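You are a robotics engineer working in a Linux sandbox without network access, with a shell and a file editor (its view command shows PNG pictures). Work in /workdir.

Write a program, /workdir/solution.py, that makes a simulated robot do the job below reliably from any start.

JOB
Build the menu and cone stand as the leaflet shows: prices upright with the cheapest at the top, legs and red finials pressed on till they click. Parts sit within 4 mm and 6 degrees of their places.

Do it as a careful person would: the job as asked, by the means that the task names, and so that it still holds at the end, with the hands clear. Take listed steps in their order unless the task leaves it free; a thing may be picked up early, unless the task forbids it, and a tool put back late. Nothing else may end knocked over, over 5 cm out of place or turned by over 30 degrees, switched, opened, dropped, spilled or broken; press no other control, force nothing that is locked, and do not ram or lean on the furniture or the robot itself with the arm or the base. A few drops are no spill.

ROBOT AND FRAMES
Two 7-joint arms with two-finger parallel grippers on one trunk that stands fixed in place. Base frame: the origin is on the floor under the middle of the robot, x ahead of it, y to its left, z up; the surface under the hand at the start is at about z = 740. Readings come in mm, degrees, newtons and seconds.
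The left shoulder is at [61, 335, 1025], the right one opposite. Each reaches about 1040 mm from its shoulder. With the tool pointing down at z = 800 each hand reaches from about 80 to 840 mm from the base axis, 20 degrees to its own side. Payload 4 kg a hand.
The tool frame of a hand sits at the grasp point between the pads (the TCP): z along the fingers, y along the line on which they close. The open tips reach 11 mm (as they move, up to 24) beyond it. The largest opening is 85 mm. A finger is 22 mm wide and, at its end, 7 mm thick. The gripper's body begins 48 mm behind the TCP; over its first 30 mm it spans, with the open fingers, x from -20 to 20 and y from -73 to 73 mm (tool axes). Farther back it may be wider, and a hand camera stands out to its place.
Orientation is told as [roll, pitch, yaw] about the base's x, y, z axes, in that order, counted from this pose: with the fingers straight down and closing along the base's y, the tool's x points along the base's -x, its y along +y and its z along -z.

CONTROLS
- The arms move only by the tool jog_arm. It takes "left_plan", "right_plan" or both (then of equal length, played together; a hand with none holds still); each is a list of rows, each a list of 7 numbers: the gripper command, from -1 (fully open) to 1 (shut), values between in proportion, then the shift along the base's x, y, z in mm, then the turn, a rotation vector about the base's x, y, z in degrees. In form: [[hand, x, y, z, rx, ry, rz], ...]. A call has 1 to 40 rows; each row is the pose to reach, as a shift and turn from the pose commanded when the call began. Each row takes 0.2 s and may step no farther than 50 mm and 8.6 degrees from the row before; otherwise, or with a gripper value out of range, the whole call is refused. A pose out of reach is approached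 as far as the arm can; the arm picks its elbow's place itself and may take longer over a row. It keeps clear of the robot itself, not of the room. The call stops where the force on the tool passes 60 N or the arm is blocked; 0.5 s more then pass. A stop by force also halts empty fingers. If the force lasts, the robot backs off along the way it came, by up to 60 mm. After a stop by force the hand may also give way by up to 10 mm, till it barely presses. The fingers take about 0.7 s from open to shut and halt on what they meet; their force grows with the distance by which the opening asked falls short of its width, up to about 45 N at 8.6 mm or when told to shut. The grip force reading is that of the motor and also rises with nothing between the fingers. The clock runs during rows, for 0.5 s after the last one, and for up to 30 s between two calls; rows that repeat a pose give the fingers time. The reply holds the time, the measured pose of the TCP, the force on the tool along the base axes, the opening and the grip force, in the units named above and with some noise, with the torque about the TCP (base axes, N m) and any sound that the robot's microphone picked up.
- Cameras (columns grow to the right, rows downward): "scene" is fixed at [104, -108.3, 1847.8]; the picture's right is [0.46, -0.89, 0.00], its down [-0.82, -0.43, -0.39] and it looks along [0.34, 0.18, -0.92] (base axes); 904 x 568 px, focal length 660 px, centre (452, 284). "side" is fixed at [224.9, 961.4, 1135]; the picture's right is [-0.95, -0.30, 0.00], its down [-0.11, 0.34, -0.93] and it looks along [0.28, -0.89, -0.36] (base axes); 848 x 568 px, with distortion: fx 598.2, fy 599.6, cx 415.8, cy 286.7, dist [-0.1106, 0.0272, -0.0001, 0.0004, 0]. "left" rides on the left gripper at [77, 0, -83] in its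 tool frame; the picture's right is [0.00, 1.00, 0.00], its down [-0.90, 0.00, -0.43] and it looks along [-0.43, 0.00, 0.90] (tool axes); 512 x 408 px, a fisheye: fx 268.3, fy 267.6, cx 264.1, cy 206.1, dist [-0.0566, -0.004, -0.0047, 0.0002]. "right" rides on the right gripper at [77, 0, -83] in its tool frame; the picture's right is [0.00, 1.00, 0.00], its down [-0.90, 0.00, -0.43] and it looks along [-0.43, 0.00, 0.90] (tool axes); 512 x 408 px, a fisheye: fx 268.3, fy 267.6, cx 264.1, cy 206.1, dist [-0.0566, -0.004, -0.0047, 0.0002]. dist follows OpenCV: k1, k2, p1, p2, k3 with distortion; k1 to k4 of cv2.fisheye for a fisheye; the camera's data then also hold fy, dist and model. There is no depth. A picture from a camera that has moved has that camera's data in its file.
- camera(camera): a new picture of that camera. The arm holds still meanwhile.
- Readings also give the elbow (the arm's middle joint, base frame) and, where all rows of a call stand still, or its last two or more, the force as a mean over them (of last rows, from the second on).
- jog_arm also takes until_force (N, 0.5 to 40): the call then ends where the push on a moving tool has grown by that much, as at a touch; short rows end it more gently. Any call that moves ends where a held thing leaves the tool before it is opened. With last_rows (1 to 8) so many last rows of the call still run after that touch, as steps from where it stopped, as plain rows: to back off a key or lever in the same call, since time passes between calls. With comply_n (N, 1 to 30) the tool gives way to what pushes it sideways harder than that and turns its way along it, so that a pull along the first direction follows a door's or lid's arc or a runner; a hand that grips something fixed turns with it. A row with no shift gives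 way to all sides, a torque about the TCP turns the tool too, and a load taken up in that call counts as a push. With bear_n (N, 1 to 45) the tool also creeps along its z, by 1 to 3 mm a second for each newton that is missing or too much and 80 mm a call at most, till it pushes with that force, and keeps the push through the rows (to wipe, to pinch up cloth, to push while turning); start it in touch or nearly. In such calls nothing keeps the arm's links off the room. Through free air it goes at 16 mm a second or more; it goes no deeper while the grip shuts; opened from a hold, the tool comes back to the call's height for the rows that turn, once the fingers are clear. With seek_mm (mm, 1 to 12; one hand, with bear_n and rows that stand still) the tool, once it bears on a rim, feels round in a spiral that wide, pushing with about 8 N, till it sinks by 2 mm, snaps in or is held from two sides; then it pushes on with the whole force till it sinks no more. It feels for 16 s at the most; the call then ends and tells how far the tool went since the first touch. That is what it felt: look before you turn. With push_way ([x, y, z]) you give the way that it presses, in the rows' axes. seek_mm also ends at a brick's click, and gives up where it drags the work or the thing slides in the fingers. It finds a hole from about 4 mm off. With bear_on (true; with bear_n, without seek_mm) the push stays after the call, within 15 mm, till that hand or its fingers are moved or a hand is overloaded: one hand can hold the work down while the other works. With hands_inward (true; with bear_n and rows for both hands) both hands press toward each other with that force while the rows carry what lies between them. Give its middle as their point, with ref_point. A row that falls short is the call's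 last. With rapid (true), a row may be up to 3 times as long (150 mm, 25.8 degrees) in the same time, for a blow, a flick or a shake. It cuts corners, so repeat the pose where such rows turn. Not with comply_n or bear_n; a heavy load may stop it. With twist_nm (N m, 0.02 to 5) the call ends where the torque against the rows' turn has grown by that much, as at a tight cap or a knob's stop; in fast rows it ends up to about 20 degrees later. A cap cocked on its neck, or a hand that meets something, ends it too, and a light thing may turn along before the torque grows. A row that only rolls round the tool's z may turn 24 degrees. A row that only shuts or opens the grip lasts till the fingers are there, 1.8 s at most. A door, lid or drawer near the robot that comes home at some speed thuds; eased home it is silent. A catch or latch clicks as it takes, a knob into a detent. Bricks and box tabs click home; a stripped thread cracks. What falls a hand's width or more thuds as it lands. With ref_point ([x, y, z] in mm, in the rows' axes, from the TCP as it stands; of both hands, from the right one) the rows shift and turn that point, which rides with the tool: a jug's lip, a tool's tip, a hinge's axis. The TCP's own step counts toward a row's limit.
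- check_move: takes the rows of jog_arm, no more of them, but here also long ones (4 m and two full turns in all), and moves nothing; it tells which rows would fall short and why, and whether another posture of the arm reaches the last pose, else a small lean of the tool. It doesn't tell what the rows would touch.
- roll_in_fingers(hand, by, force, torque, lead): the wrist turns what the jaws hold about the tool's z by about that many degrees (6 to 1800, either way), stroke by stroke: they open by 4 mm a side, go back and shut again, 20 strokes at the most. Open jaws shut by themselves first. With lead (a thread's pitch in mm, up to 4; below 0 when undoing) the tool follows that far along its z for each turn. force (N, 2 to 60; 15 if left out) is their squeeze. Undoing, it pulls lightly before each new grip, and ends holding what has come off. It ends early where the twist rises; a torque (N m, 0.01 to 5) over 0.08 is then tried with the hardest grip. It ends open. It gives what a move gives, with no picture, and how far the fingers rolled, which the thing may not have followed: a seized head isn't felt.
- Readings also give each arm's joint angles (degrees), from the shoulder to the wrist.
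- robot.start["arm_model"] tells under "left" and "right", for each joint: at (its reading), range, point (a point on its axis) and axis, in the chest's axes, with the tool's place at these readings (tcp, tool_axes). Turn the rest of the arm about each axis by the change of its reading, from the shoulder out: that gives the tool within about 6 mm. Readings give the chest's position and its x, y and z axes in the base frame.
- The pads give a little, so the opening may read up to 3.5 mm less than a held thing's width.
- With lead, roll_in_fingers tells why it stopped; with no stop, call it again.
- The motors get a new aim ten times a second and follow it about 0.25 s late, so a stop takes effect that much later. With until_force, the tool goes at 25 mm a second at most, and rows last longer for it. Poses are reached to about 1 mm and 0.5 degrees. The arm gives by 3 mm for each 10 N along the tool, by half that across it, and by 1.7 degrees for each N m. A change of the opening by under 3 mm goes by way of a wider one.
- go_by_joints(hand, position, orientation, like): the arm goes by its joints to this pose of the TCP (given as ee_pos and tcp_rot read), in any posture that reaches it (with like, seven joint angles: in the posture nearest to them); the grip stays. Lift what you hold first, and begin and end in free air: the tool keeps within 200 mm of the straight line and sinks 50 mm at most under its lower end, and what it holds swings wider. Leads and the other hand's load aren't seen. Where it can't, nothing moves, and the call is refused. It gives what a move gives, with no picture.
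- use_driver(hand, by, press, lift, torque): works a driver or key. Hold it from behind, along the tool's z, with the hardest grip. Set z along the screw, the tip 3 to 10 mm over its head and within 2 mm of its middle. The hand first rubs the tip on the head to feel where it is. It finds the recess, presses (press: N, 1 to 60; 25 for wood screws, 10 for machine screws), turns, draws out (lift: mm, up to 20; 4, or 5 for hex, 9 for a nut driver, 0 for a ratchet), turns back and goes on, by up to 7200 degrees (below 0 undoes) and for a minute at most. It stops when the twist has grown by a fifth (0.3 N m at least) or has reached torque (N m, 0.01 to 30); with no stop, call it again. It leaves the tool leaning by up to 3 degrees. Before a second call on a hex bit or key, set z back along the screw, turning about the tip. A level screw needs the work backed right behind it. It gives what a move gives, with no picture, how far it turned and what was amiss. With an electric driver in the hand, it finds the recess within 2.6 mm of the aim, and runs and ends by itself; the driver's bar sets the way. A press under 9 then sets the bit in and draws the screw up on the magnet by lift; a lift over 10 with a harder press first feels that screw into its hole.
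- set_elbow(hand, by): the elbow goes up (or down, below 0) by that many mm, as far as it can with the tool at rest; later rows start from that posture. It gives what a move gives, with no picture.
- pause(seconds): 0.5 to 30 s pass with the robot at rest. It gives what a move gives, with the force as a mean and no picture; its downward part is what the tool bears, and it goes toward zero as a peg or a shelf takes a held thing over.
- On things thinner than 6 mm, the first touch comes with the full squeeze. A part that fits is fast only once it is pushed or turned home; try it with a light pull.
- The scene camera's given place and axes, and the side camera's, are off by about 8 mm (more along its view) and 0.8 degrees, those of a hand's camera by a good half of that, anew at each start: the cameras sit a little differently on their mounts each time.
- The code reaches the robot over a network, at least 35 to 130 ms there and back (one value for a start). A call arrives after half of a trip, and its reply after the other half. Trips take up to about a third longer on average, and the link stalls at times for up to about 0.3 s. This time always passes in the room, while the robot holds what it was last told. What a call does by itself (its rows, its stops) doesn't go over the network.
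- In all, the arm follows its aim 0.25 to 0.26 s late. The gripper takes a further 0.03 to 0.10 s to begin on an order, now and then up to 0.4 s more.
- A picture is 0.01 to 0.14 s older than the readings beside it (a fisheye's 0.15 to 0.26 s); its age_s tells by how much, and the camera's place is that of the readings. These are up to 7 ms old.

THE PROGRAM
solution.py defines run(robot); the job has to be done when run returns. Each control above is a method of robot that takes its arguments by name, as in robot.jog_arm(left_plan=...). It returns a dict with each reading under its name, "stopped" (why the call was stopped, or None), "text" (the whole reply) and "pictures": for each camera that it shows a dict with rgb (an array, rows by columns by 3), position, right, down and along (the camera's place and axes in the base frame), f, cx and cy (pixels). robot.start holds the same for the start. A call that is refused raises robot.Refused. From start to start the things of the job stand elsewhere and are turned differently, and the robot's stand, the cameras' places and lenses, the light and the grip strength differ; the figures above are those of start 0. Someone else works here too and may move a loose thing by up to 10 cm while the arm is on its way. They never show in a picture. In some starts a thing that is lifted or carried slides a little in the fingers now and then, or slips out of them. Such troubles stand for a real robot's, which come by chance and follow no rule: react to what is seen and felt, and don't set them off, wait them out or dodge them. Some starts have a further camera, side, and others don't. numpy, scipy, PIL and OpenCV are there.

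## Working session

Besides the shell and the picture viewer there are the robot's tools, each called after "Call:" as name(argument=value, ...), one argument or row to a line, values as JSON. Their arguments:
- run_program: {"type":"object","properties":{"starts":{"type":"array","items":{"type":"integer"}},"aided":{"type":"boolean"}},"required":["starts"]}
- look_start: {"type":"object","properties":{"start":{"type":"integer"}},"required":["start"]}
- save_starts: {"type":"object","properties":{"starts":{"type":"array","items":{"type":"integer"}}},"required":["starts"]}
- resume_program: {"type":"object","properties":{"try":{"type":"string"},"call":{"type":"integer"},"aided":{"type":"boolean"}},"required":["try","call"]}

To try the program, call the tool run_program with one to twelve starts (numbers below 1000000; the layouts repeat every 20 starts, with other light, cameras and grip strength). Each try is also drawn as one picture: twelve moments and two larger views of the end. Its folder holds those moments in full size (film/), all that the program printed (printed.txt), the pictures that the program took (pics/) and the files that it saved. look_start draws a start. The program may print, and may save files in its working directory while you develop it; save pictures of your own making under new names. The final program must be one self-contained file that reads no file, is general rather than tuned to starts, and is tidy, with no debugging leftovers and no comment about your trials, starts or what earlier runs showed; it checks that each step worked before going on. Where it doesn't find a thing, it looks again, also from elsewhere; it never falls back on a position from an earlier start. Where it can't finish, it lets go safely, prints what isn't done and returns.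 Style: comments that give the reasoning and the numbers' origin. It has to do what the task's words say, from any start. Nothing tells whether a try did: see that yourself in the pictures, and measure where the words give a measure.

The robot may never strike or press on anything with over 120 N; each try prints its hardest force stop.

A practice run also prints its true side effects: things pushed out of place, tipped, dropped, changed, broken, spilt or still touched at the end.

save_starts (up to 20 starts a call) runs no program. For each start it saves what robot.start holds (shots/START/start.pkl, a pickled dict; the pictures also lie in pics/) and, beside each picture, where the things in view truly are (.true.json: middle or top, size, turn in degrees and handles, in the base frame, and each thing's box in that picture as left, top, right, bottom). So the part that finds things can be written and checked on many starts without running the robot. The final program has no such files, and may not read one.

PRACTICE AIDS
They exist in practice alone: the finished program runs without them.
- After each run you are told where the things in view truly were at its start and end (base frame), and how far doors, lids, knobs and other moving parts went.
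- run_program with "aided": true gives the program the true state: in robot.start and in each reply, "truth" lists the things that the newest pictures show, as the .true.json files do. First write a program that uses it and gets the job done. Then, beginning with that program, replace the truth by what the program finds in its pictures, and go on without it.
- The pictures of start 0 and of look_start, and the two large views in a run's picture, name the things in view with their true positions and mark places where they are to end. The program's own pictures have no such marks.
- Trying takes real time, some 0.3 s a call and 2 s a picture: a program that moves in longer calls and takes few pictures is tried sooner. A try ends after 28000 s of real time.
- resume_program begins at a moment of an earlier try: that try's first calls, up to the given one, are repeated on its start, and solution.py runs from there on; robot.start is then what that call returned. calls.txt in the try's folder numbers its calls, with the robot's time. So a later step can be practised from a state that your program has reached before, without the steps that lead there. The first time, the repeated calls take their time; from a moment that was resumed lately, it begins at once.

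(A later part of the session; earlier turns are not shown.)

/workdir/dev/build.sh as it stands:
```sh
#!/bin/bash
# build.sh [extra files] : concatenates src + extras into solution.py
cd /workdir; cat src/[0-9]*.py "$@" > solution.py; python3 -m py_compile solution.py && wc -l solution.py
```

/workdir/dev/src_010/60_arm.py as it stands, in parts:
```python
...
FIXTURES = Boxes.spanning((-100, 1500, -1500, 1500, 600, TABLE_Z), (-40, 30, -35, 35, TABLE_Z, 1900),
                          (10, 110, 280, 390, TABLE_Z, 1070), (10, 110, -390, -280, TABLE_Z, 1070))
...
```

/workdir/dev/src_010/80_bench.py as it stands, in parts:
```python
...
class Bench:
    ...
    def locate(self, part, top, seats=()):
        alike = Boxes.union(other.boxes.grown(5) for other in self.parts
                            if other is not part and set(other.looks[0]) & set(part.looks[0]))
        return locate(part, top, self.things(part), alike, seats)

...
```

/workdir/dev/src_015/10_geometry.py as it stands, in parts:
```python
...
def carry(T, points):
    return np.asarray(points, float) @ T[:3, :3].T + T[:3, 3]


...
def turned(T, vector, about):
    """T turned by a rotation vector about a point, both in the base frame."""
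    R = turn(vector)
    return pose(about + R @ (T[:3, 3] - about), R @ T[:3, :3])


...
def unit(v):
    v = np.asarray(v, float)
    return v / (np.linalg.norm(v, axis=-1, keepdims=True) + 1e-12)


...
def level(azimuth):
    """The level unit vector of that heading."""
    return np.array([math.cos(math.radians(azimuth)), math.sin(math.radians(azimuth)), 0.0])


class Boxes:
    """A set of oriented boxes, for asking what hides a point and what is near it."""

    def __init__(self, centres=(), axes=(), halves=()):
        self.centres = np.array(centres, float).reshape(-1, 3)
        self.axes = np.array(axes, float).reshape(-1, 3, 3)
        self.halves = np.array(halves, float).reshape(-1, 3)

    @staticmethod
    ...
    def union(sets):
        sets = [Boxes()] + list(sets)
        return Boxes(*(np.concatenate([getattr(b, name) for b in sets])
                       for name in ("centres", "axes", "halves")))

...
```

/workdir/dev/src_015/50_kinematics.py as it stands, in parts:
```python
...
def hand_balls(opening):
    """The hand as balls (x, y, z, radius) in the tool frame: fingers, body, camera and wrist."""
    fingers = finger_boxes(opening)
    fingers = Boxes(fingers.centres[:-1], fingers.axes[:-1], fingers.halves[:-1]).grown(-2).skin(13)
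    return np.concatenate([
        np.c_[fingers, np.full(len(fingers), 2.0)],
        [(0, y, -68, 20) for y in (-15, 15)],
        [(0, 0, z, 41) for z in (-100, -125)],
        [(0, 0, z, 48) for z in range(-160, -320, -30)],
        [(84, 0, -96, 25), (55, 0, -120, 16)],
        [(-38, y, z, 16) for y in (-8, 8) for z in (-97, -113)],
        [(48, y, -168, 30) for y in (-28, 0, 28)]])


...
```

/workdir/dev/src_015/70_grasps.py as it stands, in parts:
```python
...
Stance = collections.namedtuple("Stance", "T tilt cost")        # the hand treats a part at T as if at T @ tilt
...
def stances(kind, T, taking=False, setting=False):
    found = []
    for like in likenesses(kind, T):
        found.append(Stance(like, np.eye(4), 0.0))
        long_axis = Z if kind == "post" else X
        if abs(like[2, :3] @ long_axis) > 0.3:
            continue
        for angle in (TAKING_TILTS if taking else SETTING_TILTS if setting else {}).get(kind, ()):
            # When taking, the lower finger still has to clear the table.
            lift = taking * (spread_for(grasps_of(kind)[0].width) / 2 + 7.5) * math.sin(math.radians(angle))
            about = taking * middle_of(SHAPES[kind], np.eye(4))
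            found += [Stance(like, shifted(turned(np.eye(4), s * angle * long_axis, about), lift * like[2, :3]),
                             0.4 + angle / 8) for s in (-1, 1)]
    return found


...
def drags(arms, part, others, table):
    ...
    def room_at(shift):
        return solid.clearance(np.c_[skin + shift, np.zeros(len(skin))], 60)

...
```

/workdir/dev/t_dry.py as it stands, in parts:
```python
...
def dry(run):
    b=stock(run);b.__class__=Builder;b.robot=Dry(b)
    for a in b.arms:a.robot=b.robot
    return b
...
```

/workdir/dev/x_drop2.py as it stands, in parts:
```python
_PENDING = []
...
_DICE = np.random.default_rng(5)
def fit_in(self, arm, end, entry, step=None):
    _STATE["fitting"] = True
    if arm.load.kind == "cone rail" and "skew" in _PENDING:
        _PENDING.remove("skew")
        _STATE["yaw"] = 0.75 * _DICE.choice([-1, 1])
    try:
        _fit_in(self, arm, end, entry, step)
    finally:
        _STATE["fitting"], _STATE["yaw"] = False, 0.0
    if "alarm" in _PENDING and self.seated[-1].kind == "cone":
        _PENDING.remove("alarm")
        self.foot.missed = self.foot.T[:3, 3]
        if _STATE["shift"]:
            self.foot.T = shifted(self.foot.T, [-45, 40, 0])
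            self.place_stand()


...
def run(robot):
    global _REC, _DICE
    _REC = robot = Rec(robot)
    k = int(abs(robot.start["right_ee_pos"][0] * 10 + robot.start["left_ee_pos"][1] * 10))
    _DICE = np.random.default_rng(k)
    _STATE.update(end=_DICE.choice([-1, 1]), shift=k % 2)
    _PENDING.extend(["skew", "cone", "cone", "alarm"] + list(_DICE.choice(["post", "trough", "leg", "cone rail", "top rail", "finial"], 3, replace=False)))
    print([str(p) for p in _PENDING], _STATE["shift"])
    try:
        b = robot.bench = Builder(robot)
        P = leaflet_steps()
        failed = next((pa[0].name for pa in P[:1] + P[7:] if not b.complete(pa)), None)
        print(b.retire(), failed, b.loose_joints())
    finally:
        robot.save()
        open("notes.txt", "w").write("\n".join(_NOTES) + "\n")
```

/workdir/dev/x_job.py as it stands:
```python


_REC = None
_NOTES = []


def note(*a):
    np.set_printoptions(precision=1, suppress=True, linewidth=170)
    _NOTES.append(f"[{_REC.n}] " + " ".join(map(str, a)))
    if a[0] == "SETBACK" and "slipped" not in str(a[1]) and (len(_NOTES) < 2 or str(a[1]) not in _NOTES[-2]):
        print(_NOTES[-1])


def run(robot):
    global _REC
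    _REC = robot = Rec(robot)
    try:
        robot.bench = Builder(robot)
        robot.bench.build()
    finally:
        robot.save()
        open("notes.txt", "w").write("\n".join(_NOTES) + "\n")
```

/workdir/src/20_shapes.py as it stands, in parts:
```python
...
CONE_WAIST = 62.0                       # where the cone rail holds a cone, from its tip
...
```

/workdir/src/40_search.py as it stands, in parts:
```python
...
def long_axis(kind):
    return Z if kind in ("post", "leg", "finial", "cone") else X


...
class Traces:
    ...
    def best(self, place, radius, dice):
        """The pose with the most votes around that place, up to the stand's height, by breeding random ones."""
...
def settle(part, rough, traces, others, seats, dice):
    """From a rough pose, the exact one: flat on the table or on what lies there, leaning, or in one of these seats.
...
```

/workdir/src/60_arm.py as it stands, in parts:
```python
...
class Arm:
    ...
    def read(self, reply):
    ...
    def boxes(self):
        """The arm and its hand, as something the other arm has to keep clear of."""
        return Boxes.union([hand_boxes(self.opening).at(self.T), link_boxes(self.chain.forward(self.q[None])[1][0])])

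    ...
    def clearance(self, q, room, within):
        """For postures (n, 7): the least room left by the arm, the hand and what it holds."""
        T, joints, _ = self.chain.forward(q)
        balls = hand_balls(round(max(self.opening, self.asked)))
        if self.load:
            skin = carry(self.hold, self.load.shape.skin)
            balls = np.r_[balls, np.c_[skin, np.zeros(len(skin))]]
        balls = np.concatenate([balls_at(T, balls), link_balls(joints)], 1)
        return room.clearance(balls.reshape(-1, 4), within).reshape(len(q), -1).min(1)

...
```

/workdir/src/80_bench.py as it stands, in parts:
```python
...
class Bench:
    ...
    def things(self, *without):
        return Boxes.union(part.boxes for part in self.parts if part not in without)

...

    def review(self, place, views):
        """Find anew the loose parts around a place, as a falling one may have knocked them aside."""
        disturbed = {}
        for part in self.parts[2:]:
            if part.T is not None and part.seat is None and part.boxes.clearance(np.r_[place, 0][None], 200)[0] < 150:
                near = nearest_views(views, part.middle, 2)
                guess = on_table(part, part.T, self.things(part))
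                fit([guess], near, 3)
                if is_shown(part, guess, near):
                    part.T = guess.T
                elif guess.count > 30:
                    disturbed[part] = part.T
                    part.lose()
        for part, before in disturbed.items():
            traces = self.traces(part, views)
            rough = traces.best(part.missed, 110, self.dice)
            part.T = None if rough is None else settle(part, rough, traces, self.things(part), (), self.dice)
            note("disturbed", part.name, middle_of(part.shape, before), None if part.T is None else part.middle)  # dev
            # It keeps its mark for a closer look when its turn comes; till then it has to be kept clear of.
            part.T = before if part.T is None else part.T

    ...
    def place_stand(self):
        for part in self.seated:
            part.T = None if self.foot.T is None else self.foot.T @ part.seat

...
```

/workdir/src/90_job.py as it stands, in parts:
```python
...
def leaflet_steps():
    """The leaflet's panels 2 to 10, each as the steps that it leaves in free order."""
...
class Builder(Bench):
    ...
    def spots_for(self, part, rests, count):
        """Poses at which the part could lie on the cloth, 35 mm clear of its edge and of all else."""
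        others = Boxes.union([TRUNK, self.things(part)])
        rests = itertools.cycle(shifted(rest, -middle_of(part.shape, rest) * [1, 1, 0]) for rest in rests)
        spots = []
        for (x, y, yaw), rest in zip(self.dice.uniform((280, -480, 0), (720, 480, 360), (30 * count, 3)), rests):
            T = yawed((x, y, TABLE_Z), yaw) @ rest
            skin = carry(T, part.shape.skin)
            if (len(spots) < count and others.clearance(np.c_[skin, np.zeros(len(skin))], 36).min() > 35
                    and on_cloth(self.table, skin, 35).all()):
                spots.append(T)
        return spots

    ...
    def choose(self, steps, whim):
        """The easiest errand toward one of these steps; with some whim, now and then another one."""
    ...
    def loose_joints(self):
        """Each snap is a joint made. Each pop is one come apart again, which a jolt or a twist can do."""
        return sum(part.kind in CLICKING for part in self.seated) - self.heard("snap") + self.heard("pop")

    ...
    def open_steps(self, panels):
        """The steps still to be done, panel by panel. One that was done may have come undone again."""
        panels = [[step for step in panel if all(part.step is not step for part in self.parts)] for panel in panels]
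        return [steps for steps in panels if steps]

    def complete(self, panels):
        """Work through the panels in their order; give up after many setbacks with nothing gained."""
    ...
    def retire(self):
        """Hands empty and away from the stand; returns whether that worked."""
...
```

```bash
cd /workdir; export OMP_NUM_THREADS=1 OPENBLAS_NUM_THREADS=1; for s in 80 83 84 86 89 92; do echo "-- $s"; awk '/== cone rail/{p=1} /== cone (install|relay)/{p=0} p' runs/016_start$s/notes.txt | grep -v "  try\|hold unsure" | sed 's/  */ /g' | cut -c1-90; done; python3 - <<'E'
import sys;sys.path.insert(0,'dev');from ed import *
sub('80_bench.py','''    def review(self, place, views):''','''    def locate(self, part, views, place, radius, seats=()):
        """The part's pose, if these pictures show it around that place."""
        traces = self.traces(part, views)
        rough = traces.best(place, radius, self.dice)
        T = None if rough is None else settle(part, rough, traces, self.things(part), seats, self.dice)
        if T is None:
            return None
        # The leaflet's drawings can pass for a part, but a real one rests on something.
        ground = Boxes.union([FIXTURES, self.things(part, self.leaflet)])
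        return T if ground.clearance(as_balls(carry(T, part.shape.skin)), 20).min() < 12 else None

    def review(self, place, views):''')
sub('80_bench.py','''            traces = self.traces(part, views)
            rough = traces.best(part.missed, 110, self.dice)
            part.T = None if rough is None else settle(part, rough, traces, self.things(part), (), self.dice)
''','''            part.T = self.locate(part, views, part.missed, 110)
''')
sub('80_bench.py','''                traces = self.traces(part, views)
                rough = traces.best(place, 120, self.dice)
                part.T = None if rough is None else settle(part, rough, traces, self.things(part), seats, self.dice)
''','''                part.T = self.locate(part, views, place, 120, seats)
''')
sub('10_geometry.py','''class Boxes:''','''def as_balls(points, radius=0.0):
    """Rows of (x, y, z, radius)."""
    return np.c_[points, np.full(len(points), radius)]


class Boxes:''')
sub('50_kinematics.py','np.c_[fingers, np.full(len(fingers), 2.0)],','as_balls(fingers, 2.0),')
sub('60_arm.py','''            skin = carry(self.hold, self.load.shape.skin)
            balls = np.r_[balls, np.c_[skin, np.zeros(len(skin))]]
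''','''            balls = np.r_[balls, as_balls(carry(self.hold, self.load.shape.skin))]
''')
sub('70_grasps.py','np.c_[skin + shift, np.zeros(len(skin))]','as_balls(skin + shift)')
sub('90_job.py','np.c_[skin, np.zeros(len(skin))]','as_balls(skin)')
sub('80_bench.py','part.boxes.clearance(np.r_[place, 0][None], 200)','part.boxes.clearance(as_balls([place]), 200)')
E
cat dev/t_dry.py | head -60
```

```text
-- 80
[754] == cone rail install 0.2
[778] DROP cone rail
[780] SETBACK slipped (forced)
[800] seat cone rail [-0.7 0.8 7.7 -1.5 -3.2 0.7] f0.38 s0.70 n1658 0.7235433637056355
[800] == cone rail install 0.3
[825] in True al 0.1 h 0.2 0.2 4 0 stand ['0.61', '0.00', '0.00'] [-0.1 -0.2 0.1]
[829] check [-0.8 0.3 0.4 0.1 -0.2 -0. ] 0.65 0.88 0.69
-- 83
[365] == cone rail install 0.2
[387] DROP cone rail
[389] SETBACK slipped (forced)
[406] seat cone rail [-1.4 -0.7 7.2 2. 3. 0.7] f0.41 s0.74 n1630 0.7289504036908881
[406] == cone rail install 0.2
[433] in True al 0.5 h 0.3 0.3 4 0 stand ['0.67', '0.00', '0.00'] [-0. 0. 0.1]
[437] check [-0.1 0.7 -0.3 -0.1 -0.2 0.1] 0.87 0.91 0.7
-- 84
[519] == cone rail install 0.2
[542] DROP cone rail
[544] SETBACK slipped (forced)
[562] seat cone rail [-0. 1.8 6.6 -1. -2.8 0.8] f0.62 s0.83 n1426 0.6783587113319443
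[562] == cone rail install 0.2
[591] in True al 1.0 h -0.1 -0.1 4 0 stand ['0.52', '0.00', '0.00'] [ 0. 0.2 -0. ]
[595] check [-0.4 -0.5 0.1 -0.1 -0.3 -0.1] 0.71 0.81 0.63
-- 86
[356] == cone rail install 0.2
[382] DROP cone rail
[384] SETBACK slipped (forced)
[401] seat cone rail [-1. -1.9 7.6 2. -3. -0.8] f0.39 s0.69 n1428 0.7292669278119756
[401] == cone rail install 0.2
[428] in True al 0.5 h 0.3 0.3 4 0 stand ['0.64', '0.00', '0.00'] [-0.1 0.2 0.1]
[432] check [-0.1 -0.4 -0.1 0.1 0.1 -0. ] 0.71 0.85 0.7
-- 89
[377] == cone rail install 0.2
[386] unsure [ 6.6 12.3 -0. 0. 0. -1.4] 0.08339479575569814 0.10532405227422714
[386] SETBACK the cone rail is not where it was
[419] look for cone rail 260 [ 758.3 -485.6 755.5] (array([ 757.6, -487.1, 747.8]), array(
[419] == cone rail install 0.3
[448] in True al 0.7 h 12.2 -1.2 4 0 stand ['0.69', '0.00', '0.00'] [ 0. 0.1 -0.1]
[452] check [-1.4 0.1 -0.3 -0.1 0.1 0.1] 0.73 0.87 0.68
-- 92
[392] == cone rail install 0.2
[417] in True al 0.3 h 5.8 -0.4 4 0 stand ['0.62', '0.00', '0.00'] [ 0. -0.1 -0. ]
[421] check [-0.2 0.4 -0. -0.1 -0.1 0.2] 0.78 0.88 0.71
# dry run of the executor against a perfect kinematic robot: finds crashes and planning failures
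exec(open('/workdir/dev/common.py').read())
def note(*a):
    if a[0]=='SETBACK' or '-v' in sys.argv: print(*a,flush=True)
class Dry:
    class Refused(Exception): pass
    def __init__(s,b): s.b=b;s.rows=0
    def rep(s,**k):
        r={'stopped':None,**k}
        for a in s.b.arms:
            T=getattr(a,'_T',a.T);r.update({a.side+'_ee_pos':T[:3,3],a.side+'_tcp_rot':Rotation.from_matrix(T[:3,:3]@TOOL_DOWN).as_euler('xyz',degrees=True),a.side+'_joint angles':getattr(a,'_q',a.q),a.side+'_opening':getattr(a,'_o',85),a.side+'_contact_force':[0,0,0],a.side+'_torque':[0,0,0]})
        return r
    def jog_arm(s,**k):
        a=s.b.arms['right_plan' in k];rows=np.array(k[a.side+'_plan']);assert len(rows)<=40;s.rows+=len(rows)+2.5
        prev=a.T;q=a.q
        for r in rows:
            T=pose(a.T[:3,3]+r[1:4],turn(r[4:])@a.T[:3,:3]);d,g=gap(T,prev);assert d<50 and g<8.6,(d,g);prev=T
            q=a.chain.polish(q[None],T[None])[0][0]
        if 'until_force' in k and a.load and a.load.kind!='cone' and len(rows)>1: T=shifted(T,5*UP)
        a._T=T;e=a.chain.easiest(T[None])[0][0];a._q=q if not np.isfinite(a.chain.strain(e)) or abs(e-q).max()>100 else a.chain.polish(e[None],T[None])[0][0]
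        a._o=max(a.asked,getattr(a,'_w',0))
        return s.rep(heard="snap" if "until_force" in k and (a.asked==0 and not a.load or a.load and a.load.kind in CLICKING and a.T[2,3]>800) else "")
    def check_move(s,**k): return {}
    def set_elbow(s,**k): return s.rep()
    def pause(s,**k): return s.rep()
    width=0
class G: firmness=support=1;change=np.zeros(6);sure=True
Arm.picture=lambda s:None
Bench.confirm=lambda *a:None;Bench.measure_hold=lambda *a,**k:G;Bench.measure_stand=lambda *a:[G];Bench.take_stock=lambda s,v:setattr(s,'table',s._table)
fit=lambda *a,**k:None
_grip=Builder.grip
def grip(s,arm,part,grasp): arm._w=grasp.width;return _grip(s,arm,part,grasp)
Builder.grip=grip
Bench.check_seated=lambda *a:None;is_shown=lambda *a:True
def dry(run):
    b=stock(run);b.__class__=Builder;b.robot=Dry(b)
    for a in b.arms:a.robot=b.robot
    return b
for run in sys.argv[1:] if not globals().get('LIB') else ():
    if run[0]=='-':continue
    b=dry(run);t0=time.time();b._table,b.table=b.table,None
    b.build();print(run,[p.name for p in b.parts[2:] if p.step is None],'rows s',b.robot.rows*.2,round(time.time()-t0),flush=True)
```

```bash
cd /workdir; export OMP_NUM_THREADS=1 OPENBLAS_NUM_THREADS=1; python3 - <<'E'
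s=open('/workdir/dev/x_drop2.py').read()
i=s.index('    _PENDING.extend(["skew"');j=s.index('    finally:\n        robot.save')
s=s[:i]+'''    _PENDING.extend(["cone", "cone", "cone"] + list(_DICE.choice(["pink slat", "brown slat"], 1)))
    try:
        b = robot.bench = Builder(robot)
        P = leaflet_steps()
        P = P[:3] + P[7:8] + P[9:]
        b.complete(P)
        print([s.name for st in b.open_steps(P) for s in st])
        cone = next((p for p in b.seated if p.kind == "cone" and abs(p.seat[0, 3]) < 20), None)
        if cone:
            cone.step = None
            b.complete(P)
        print(b.retire(), [s.name for st in b.open_steps(P) for s in st], b.loose_joints())
'''+s[j:]
open('/workdir/dev/x_drop2.py','w').write(s)
E
cat > dev/t_x.py <<'E'
LIB=1
exec(open('/workdir/dev/t_dry.py').read())
for run in sys.argv[1:]:
    b=dry(run);P=leaflet_steps()
    for st in (s for p in P for s in p):
        p=next(p for p in b.parts if p.name==st.name and p.step is None);p.seat,p.step=st.seat,st
    b.place_stand();out=[]
    for p in [p for p in b.parts if p.kind=='cone']:
        st=p.step;p.step=None;seat=p.seat
        for lean in (0,90,180,270):
            T=b.foot.T@seat;p.T=turned(T,9*level(lean),carry(T,(0,0,62)))
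            try: e=b.choose([st],0);out.append(f"{e.action.__name__[0]}{e.cost:.1f}")
            except Setback: out.append('none')
        p.step=st;b.place_stand();out.append('|')
    print(run,*out,flush=True)
E
python3 dev/t_x.py 005_start0 006_start19 006_start8 007_start16 006_start13 006_start1 007_start4 007_start15 007_start12; dev/build.sh dev/rec.py dev/x_job.py dev/x_drop2.py
```

```text
005_start0 i0.2 none i0.2 i0.2 | i0.0 i0.0 i0.0 i0.0 | i0.0 i0.0 i0.0 i0.0 |
006_start19 none i0.2 i0.3 i0.9 | none i0.3 i0.4 i1.5 | i0.0 i0.0 i0.0 i0.0 |
006_start8 i0.2 i0.2 none i1.3 | i0.0 i0.0 i0.0 i0.0 | i0.2 i0.2 none i1.8 |
007_start16 i0.2 none i0.2 i0.2 | i0.0 i0.0 i0.0 i0.0 | i0.0 i0.0 i0.0 i0.0 |
006_start13 i0.2 none i0.2 i0.2 | i0.0 i0.0 i0.0 i0.0 | i0.0 i0.0 i0.0 i0.0 |
006_start1 i0.2 none i0.2 i0.2 | i0.0 i0.0 i0.0 i0.0 | i0.0 i0.0 i0.0 i0.0 |
007_start4 i0.2 none i0.2 i0.2 | i0.0 i0.1 i0.0 i0.0 | i0.0 i0.0 i0.0 i0.0 |
007_start15 i0.2 none i0.2 i0.2 | i0.0 i0.0 i0.0 i0.0 | i0.0 i0.0 i0.0 i0.0 |
007_start12 i0.2 none i0.2 i0.2 | i0.0 i0.0 i0.0 i0.0 | i0.0 i0.1 i0.0 i0.0 |
2747 solution.py
```

```bash
cd /workdir; export OMP_NUM_THREADS=1 OPENBLAS_NUM_THREADS=1; python3 - <<'E'
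import sys;sys.path.insert(0,'dev');from ed import *
sub('70_grasps.py','''        long_axis = Z if kind == "post" else X
        if abs(like[2, :3] @ long_axis) > 0.3:
            continue
''','''        if kind == "cone" and taking and like[2, 2] > 0.9:      # leaning in its hole, it is righted a little by the pads
            found.append(Stance(like, turned(np.eye(4), 5 * unit(np.cross(Z, like[2, :3])), CONE_WAIST * Z), 1.0))
        if abs(like[2, :3] @ long_axis(kind)) > 0.3:
            continue
''')
sub('70_grasps.py','s * angle * long_axis, about)','s * angle * long_axis(kind), about)')
E
sed -i 's/for lean in (0,90,180,270):/for lean in range(0,360,30):/; s/turned(T,9\*level/turned(T,11*level/; s/for p in \[p for p in b.parts if p.kind==.cone.\]:/for p in [p for p in b.parts if p.kind=="cone"][:2]:/' dev/t_x.py; python3 dev/t_x.py 005_start0 006_start19 006_start8 ; dev/build.sh dev/rec.py dev/x_job.py dev/x_drop2.py
```

```text
005_start0 i0.2 i0.8 i2.5 none i2.0 i0.2 i0.2 i0.2 i0.2 i0.2 i0.2 i0.2 | i0.0 i0.0 i0.0 i0.0 i0.0 i0.0 i0.0 i0.0 i0.0 i0.0 i0.0 i0.0 |
006_start19 i5.7 i3.1 i1.0 i0.2 i0.2 i0.2 i0.2 i0.2 i0.8 i0.7 i1.0 i1.6 | i5.8 i3.1 i1.6 i0.4 i0.3 i0.3 i0.4 i0.6 i0.8 i1.9 i2.6 none |
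006_start8 i0.2 i0.2 i0.2 i0.2 i1.5 i2.9 i5.6 none i2.2 i0.9 i0.7 i0.2 | i0.0 i0.0 i0.0 i0.0 i0.0 i0.0 i0.0 i0.0 i0.0 i0.0 i0.0 i0.0 |
2748 solution.py
```

Call:
run_program(
  starts=[81,85,87,90,95],
  aided=true,
)

```text
start 81: the program ran to its end; ended at 1097 s after 701 calls; force stops 0; side effects: none; picture: runs/017_start81/film.png
truly, at the start (base frame, mm): menu stand foot middle [641.0, -187.0, 763.0], turned -91.0 degrees; grooved post middle [625.0, -480.0, 755.0], turned 90.0 degrees; grooved post middle [547.0, -527.0, 755.0], turned 90.0 degrees; white price slat middle [512.0, 193.0, 751.0], turned -97.0 degrees; yellow price slat middle [697.0, 205.0, 751.0], turned -85.0 degrees; orange price slat middle [436.0, 209.0, 751.0], turned -94.0 degrees; purple price slat middle [577.0, 272.0, 751.0], turned -86.0 degrees; brown price slat middle [370.0, 211.0, 751.0], turned 83.0 degrees; pink price slat middle [640.0, 188.0, 751.0], turned -88.0 degrees; top rail middle [513.0, 10.0, 768.0], turned -5.0 degrees; steel drip trough middle [487.0, -475.0, 748.0], turned -90.0 degrees; cone rail middle [787.0, -498.0, 747.0], turned 155.0 degrees; card cone middle [449.0, -75.0, 755.0], turned -90.0 degrees; card cone middle [449.0, -167.0, 755.0], turned -90.0 degrees; card cone middle [449.0, -259.0, 755.0], turned -90.0 degrees; red finial middle [426.0, -520.0, 752.0], turned -129.0 degrees
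truly, at the end (base frame, mm): menu stand foot middle [639.0, -188.0, 763.0], turned -90.0 degrees; grooved post middle [691.0, -83.0, 864.0], turned -90.0 degrees; grooved post middle [691.0, -293.0, 864.0], turned 90.0 degrees; white price slat middle [512.0, 193.0, 751.0], turned -97.0 degrees; yellow price slat middle [697.0, 205.0, 751.0], turned -85.0 degrees; orange price slat middle [436.0, 209.0, 751.0], turned -94.0 degrees; purple price slat middle [577.0, 272.0, 751.0], turned -86.0 degrees; brown price slat middle [691.0, -187.0, 849.0], turned 90.0 degrees; pink price slat middle [691.0, -187.0, 827.0], turned -90.0 degrees; top rail middle [690.0, -189.0, 978.0], turned 90.0 degrees; steel drip trough middle [597.0, -188.0, 778.0], turned 90.0 degrees; cone rail middle [597.0, -189.0, 832.0], turned -90.0 degrees; card cone middle [597.0, -190.0, 832.0], turned -53.0 degrees; card cone middle [596.0, -120.0, 831.0], turned -165.0 degrees; card cone middle [598.0, -257.0, 832.0], turned -11.0 degrees; red finial middle [426.0, -520.0, 752.0], turned -129.0 degrees
[103] SETBACK the fingers missed the post
[148] SETBACK the fingers missed the post
[]
True [] 0

start 85: the program ran to its end; ended at 1473 s after 910 calls; force stops 0; side effects: none; picture: runs/017_start85/film.png
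truly, at the start (base frame, mm): menu stand foot middle [562.0, -102.0, 763.0], turned -87.0 degrees; grooved post middle [526.0, -424.0, 755.0], turned 96.0 degrees; grooved post middle [462.0, -380.0, 755.0], turned 90.0 degrees; white price slat middle [412.0, 259.0, 751.0], turned -94.0 degrees; yellow price slat middle [630.0, 282.0, 751.0], turned -105.0 degrees; orange price slat middle [323.0, 297.0, 751.0], turned -94.0 degrees; purple price slat middle [472.0, 300.0, 751.0], turned 97.0 degrees; brown price slat middle [374.0, 323.0, 751.0], turned 92.0 degrees; pink price slat middle [542.0, 300.0, 751.0], turned -78.0 degrees; top rail middle [436.0, 116.0, 768.0], turned -4.0 degrees; steel drip trough middle [396.0, -380.0, 748.0], turned -95.0 degrees; cone rail middle [670.0, -447.0, 747.0], turned 82.0 degrees; card cone middle [348.0, 25.0, 755.0], turned -90.0 degrees; card cone middle [349.0, -67.0, 755.0], turned -90.0 degrees; card cone middle [349.0, -159.0, 755.0], turned -90.0 degrees; red finial middle [325.0, -418.0, 752.0], turned -162.0 degrees
truly, at the end (base frame, mm): menu stand foot middle [562.0, -102.0, 763.0], turned -88.0 degrees; grooved post middle [610.0, 5.0, 864.0], turned -87.0 degrees; grooved post middle [618.0, -205.0, 864.0], turned 92.0 degrees; white price slat middle [412.0, 259.0, 751.0], turned -94.0 degrees; yellow price slat middle [630.0, 282.0, 751.0], turned -105.0 degrees; orange price slat middle [323.0, 297.0, 751.0], turned -94.0 degrees; purple price slat middle [472.0, 300.0, 751.0], turned 97.0 degrees; brown price slat middle [615.0, -101.0, 849.0], turned 92.0 degrees; pink price slat middle [615.0, -100.0, 827.0], turned -88.0 degrees; top rail middle [614.0, -99.0, 978.0], turned -88.0 degrees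; steel drip trough middle [520.0, -104.0, 778.0], turned 93.0 degrees; cone rail middle [520.0, -103.0, 832.0], turned -88.0 degrees; card cone middle [519.0, -102.0, 832.0], turned -123.0 degrees; card cone middle [523.0, -172.0, 832.0], turned 17.0 degrees; card cone middle [517.0, -35.0, 831.0], turned -133.0 degrees; red finial middle [325.0, -418.0, 752.0], turned -162.0 degrees
[434] SETBACK the cone is not where it was
[572] SETBACK the cone leans in its hole
[]
[632] SETBACK the cone is not where it was
[753] SETBACK the cone is nowhere to be seen
[892] SETBACK the cone is nowhere to be seen
True [] 0

start 87: the program ran to its end; ended at 968 s after 593 calls; force stops 0; side effects: none; picture: runs/017_start87/film.png
truly, at the start (base frame, mm): menu stand foot middle [544.0, -154.0, 763.0], turned 5.0 degrees; grooved post middle [494.0, -427.0, 755.0], turned 91.0 degrees; grooved post middle [435.0, -425.0, 755.0], turned 94.0 degrees; white price slat middle [329.0, 244.0, 751.0], turned -82.0 degrees; yellow price slat middle [494.0, 307.0, 751.0], turned -72.0 degrees; orange price slat middle [277.0, 261.0, 751.0], turned -84.0 degrees; purple price slat middle [377.0, 292.0, 751.0], turned -87.0 degrees; brown price slat middle [226.0, 245.0, 751.0], turned 97.0 degrees; pink price slat middle [600.0, 254.0, 751.0], turned 87.0 degrees; top rail middle [507.0, 62.0, 768.0], turned 31.0 degrees; steel drip trough middle [344.0, -322.0, 748.0], turned -100.0 degrees; cone rail middle [654.0, -405.0, 747.0], turned -149.0 degrees; card cone middle [298.0, 25.0, 755.0], turned -90.0 degrees; card cone middle [299.0, -67.0, 755.0], turned -90.0 degrees; card cone middle [299.0, -159.0, 755.0], turned -90.0 degrees; red finial middle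 [270.0, -370.0, 752.0], turned 127.0 degrees
truly, at the end (base frame, mm): menu stand foot middle [544.0, -154.0, 763.0], turned 5.0 degrees; grooved post middle [644.0, -92.0, 864.0], turned -175.0 degrees; grooved post middle [435.0, -111.0, 864.0], turned 5.0 degrees; white price slat middle [329.0, 244.0, 751.0], turned -82.0 degrees; yellow price slat middle [494.0, 307.0, 751.0], turned -72.0 degrees; orange price slat middle [277.0, 261.0, 751.0], turned -84.0 degrees; purple price slat middle [377.0, 292.0, 751.0], turned -87.0 degrees; brown price slat middle [539.0, -102.0, 849.0], turned 5.0 degrees; pink price slat middle [539.0, -101.0, 827.0], turned -175.0 degrees; top rail middle [540.0, -101.0, 978.0], turned -175.0 degrees; steel drip trough middle [548.0, -196.0, 778.0], turned 5.0 degrees; cone rail middle [547.0, -195.0, 832.0], turned -175.0 degrees; card cone middle [547.0, -196.0, 831.0], turned 35.0 degrees; card cone middle [480.0, -201.0, 831.0], turned -86.0 degrees; card cone middle [615.0, -188.0, 831.0], turned -137.0 degrees; red finial middle [270.0, -370.0, 752.0], turned 127.0 degrees
[]
True [] 0

start 90: the program ran to its end; ended at 1150 s after 669 calls; force stops 0; side effects: none; picture: runs/017_start90/film.png
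truly, at the start (base frame, mm): menu stand foot middle [511.0, -15.0, 763.0], turned -92.0 degrees; grooved post middle [516.0, -323.0, 755.0], turned 88.0 degrees; grooved post middle [455.0, -347.0, 755.0], turned 89.0 degrees; white price slat middle [426.0, 322.0, 751.0], turned 101.0 degrees; yellow price slat middle [635.0, 310.0, 751.0], turned -75.0 degrees; orange price slat middle [377.0, 433.0, 751.0], turned -90.0 degrees; purple price slat middle [335.0, 339.0, 751.0], turned -87.0 degrees; brown price slat middle [402.0, 197.0, 751.0], turned 178.0 degrees; pink price slat middle [564.0, 252.0, 751.0], turned -87.0 degrees; top rail middle [652.0, -69.0, 768.0], turned -103.0 degrees; steel drip trough middle [390.0, -321.0, 748.0], turned -85.0 degrees; cone rail middle [632.0, -362.0, 747.0], turned -107.0 degrees; card cone middle [348.0, 75.0, 755.0], turned -90.0 degrees; card cone middle [348.0, -17.0, 755.0], turned -90.0 degrees; card cone middle [349.0, -109.0, 755.0], turned -90.0 degrees; red finial middle [289.0, -356.0, 752.0], turned 80.0 degrees
truly, at the end (base frame, mm): menu stand foot middle [407.0, -22.0, 763.0], turned -86.0 degrees; grooved post middle [451.0, 87.0, 864.0], turned -86.0 degrees; grooved post middle [467.0, -123.0, 864.0], turned 94.0 degrees; white price slat middle [426.0, 322.0, 751.0], turned 101.0 degrees; yellow price slat middle [635.0, 310.0, 751.0], turned -75.0 degrees; orange price slat middle [377.0, 433.0, 751.0], turned -90.0 degrees; purple price slat middle [335.0, 339.0, 751.0], turned -87.0 degrees; brown price slat middle [402.0, 197.0, 751.0], turned 178.0 degrees; pink price slat middle [586.0, 194.0, 751.0], turned -51.0 degrees; top rail middle [652.0, -69.0, 768.0], turned -103.0 degrees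; steel drip trough middle [390.0, -321.0, 748.0], turned -85.0 degrees; cone rail middle [632.0, -362.0, 747.0], turned -107.0 degrees; card cone middle [256.0, 68.0, 755.0], turned -97.0 degrees; card cone middle [262.0, -10.0, 755.0], turned -107.0 degrees; card cone middle [267.0, -88.0, 755.0], turned -110.0 degrees; red finial middle [289.0, -356.0, 752.0], turned 80.0 degrees
[140] SETBACK the post is not where it was
[296] SETBACK the fingers missed the pink slat
[420] SETBACK the fingers missed the pink slat
[484] SETBACK the fingers missed the pink slat
[545] SETBACK the fingers missed the pink slat
[657] SETBACK the foot is not where it was
['pink slat', 'brown slat', 'top rail', 'leg', 'leg', 'trough', 'cone rail', 'cone', 'cone', 'cone']
True ['pink slat', 'brown slat', 'top rail', 'leg', 'leg', 'trough', 'cone rail', 'cone', 'cone', 'cone'] 0

start 95: the program ran to its end; ended at 1235 s after 754 calls; force stops 0; side effects: none; picture: runs/017_start95/film.png
truly, at the start (base frame, mm): menu stand foot middle [503.0, -190.0, 763.0], turned -88.0 degrees; grooved post middle [508.0, -522.0, 755.0], turned 84.0 degrees; grooved post middle [412.0, -507.0, 755.0], turned 93.0 degrees; white price slat middle [379.0, 200.0, 751.0], turned -100.0 degrees; yellow price slat middle [547.0, 273.0, 751.0], turned 74.0 degrees; orange price slat middle [268.0, 154.0, 751.0], turned -86.0 degrees; purple price slat middle [438.0, 159.0, 751.0], turned -88.0 degrees; brown price slat middle [318.0, 158.0, 751.0], turned -91.0 degrees; pink price slat middle [471.0, 203.0, 751.0], turned -89.0 degrees; top rail middle [381.0, 13.0, 768.0], turned 1.0 degrees; steel drip trough middle [327.0, -426.0, 748.0], turned 86.0 degrees; cone rail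 middle [714.0, -459.0, 747.0], turned 76.0 degrees; card cone middle [299.0, -75.0, 755.0], turned -90.0 degrees; card cone middle [299.0, -167.0, 755.0], turned -90.0 degrees; card cone middle [299.0, -259.0, 755.0], turned -90.0 degrees; red finial middle [328.0, -549.0, 752.0], turned -178.0 degrees
truly, at the end (base frame, mm): menu stand foot middle [503.0, -190.0, 763.0], turned -88.0 degrees; grooved post middle [551.0, -83.0, 864.0], turned -88.0 degrees; grooved post middle [559.0, -293.0, 864.0], turned 92.0 degrees; white price slat middle [379.0, 200.0, 751.0], turned -100.0 degrees; yellow price slat middle [547.0, 273.0, 751.0], turned 74.0 degrees; orange price slat middle [268.0, 154.0, 751.0], turned -86.0 degrees; purple price slat middle [438.0, 159.0, 751.0], turned -88.0 degrees; brown price slat middle [555.0, -188.0, 849.0], turned -88.0 degrees; pink price slat middle [555.0, -188.0, 827.0], turned -88.0 degrees; top rail middle [555.0, -187.0, 978.0], turned -88.0 degrees; steel drip trough middle [465.0, -190.0, 781.0], turned 91.0 degrees; cone rail middle [461.0, -191.0, 832.0], turned -88.0 degrees; card cone middle [457.0, -125.0, 833.0], turned 137.0 degrees; card cone middle [462.0, -260.0, 833.0], turned -4.0 degrees; card cone middle [459.0, -190.0, 833.0], turned 75.0 degrees; red finial middle [328.0, -549.0, 752.0], turned -178.0 degrees
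[101] SETBACK the post lies the other way round
[553] SETBACK the right arm finds no way
[666] SETBACK the cone leans in its hole
[]
[724] SETBACK the cone leans in its hole
True [] 0
```

```bash
cd /workdir; ls; ls src dev; wc -l src/*; cat dev/build.sh dev/n.sh
```

```text
__pycache__
dev
pics
runs
shots
solution.py
src
start0
dev:
ba.py
ba2.py
build.sh
c1.pkl
c2.pkl
cache_005_start0.pkl
cache_006_start1.pkl
cache_006_start13.pkl
cache_006_start19.pkl
cache_006_start7.pkl
cache_006_start8.pkl
cache_007_start12.pkl
cache_007_start15.pkl
cache_007_start16.pkl
cache_007_start2.pkl
cache_007_start3.pkl
cache_007_start4.pkl
cache_007_start6.pkl
cache_007_start9.pkl
calls.py
cases.txt
col.py
common.py
crop.py
dims.py
dump.py
ed.py
holdpic.py
k0.py
lib0.py
m0r.npy
mk_resume.py
mont.py
n.sh
o1.txt
o2.txt
pics.py
rec.py
rect.py
sc0.png
sc1.png
sc2.png
sc3.png
sc4.png
shade_data.pkl
slips.py
snaps_008_start0.pkl
snaps_008_start3.pkl
src_009
src_010
src_011
src_014
src_015
stats.py
t.png
t0.py
t1.py
t2.png
t2.py
t3.py
t_case.py
t_conf.py
t_conf2.py
t_dry.py
t_faces.py
t_fall.py
t_fall2.py
t_fin.py
t_fin0.py
t_flip.py
t_flip0.py
t_groove.py
t_hold.py
t_hold2.py
t_kin.py
t_lean.py
t_loc.py
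t_loc2.py
t_moves.py
t_plan.py
t_rep.py
t_search.py
t_seat.py
t_short.py
t_size.py
t_slide.py
t_slide2.py
t_stock.py
t_text.py
t_tilt.py
t_way.py
t_x.py
tr.py
x_drop.py
x_drop2.py
x_job.py
x_resume.py
x_survey.py

src:
10_geometry.py
20_shapes.py
30_vision.py
40_search.py
50_kinematics.py
60_arm.py
70_grasps.py
80_bench.py
90_job.py
   173 src/10_geometry.py
   236 src/20_shapes.py
   268 src/30_vision.py
   462 src/40_search.py
   142 src/50_kinematics.py
   268 src/60_arm.py
   277 src/70_grasps.py
   364 src/80_bench.py
   442 src/90_job.py
  2632 total
#!/bin/bash
# build.sh [extra files] : concatenates src + extras into solution.py
cd /workdir; cat src/[0-9]*.py "$@" > solution.py; python3 -m py_compile solution.py && wc -l solution.py
#!/bin/bash
# n.sh run from to
awk -v a=$2 -v b=$3 '{n=substr($1,2)+0} n>=a&&n<=b' runs/$1/notes.txt | grep -v "${4:-in True\| check \|  try\|hold unsure\| install [0-9.]*$\| slid \[[-0-9. ]*\] [01] }" | uniq -f1 | cut -c1-140 | sed 's/array//g; s/  */ /g'
```

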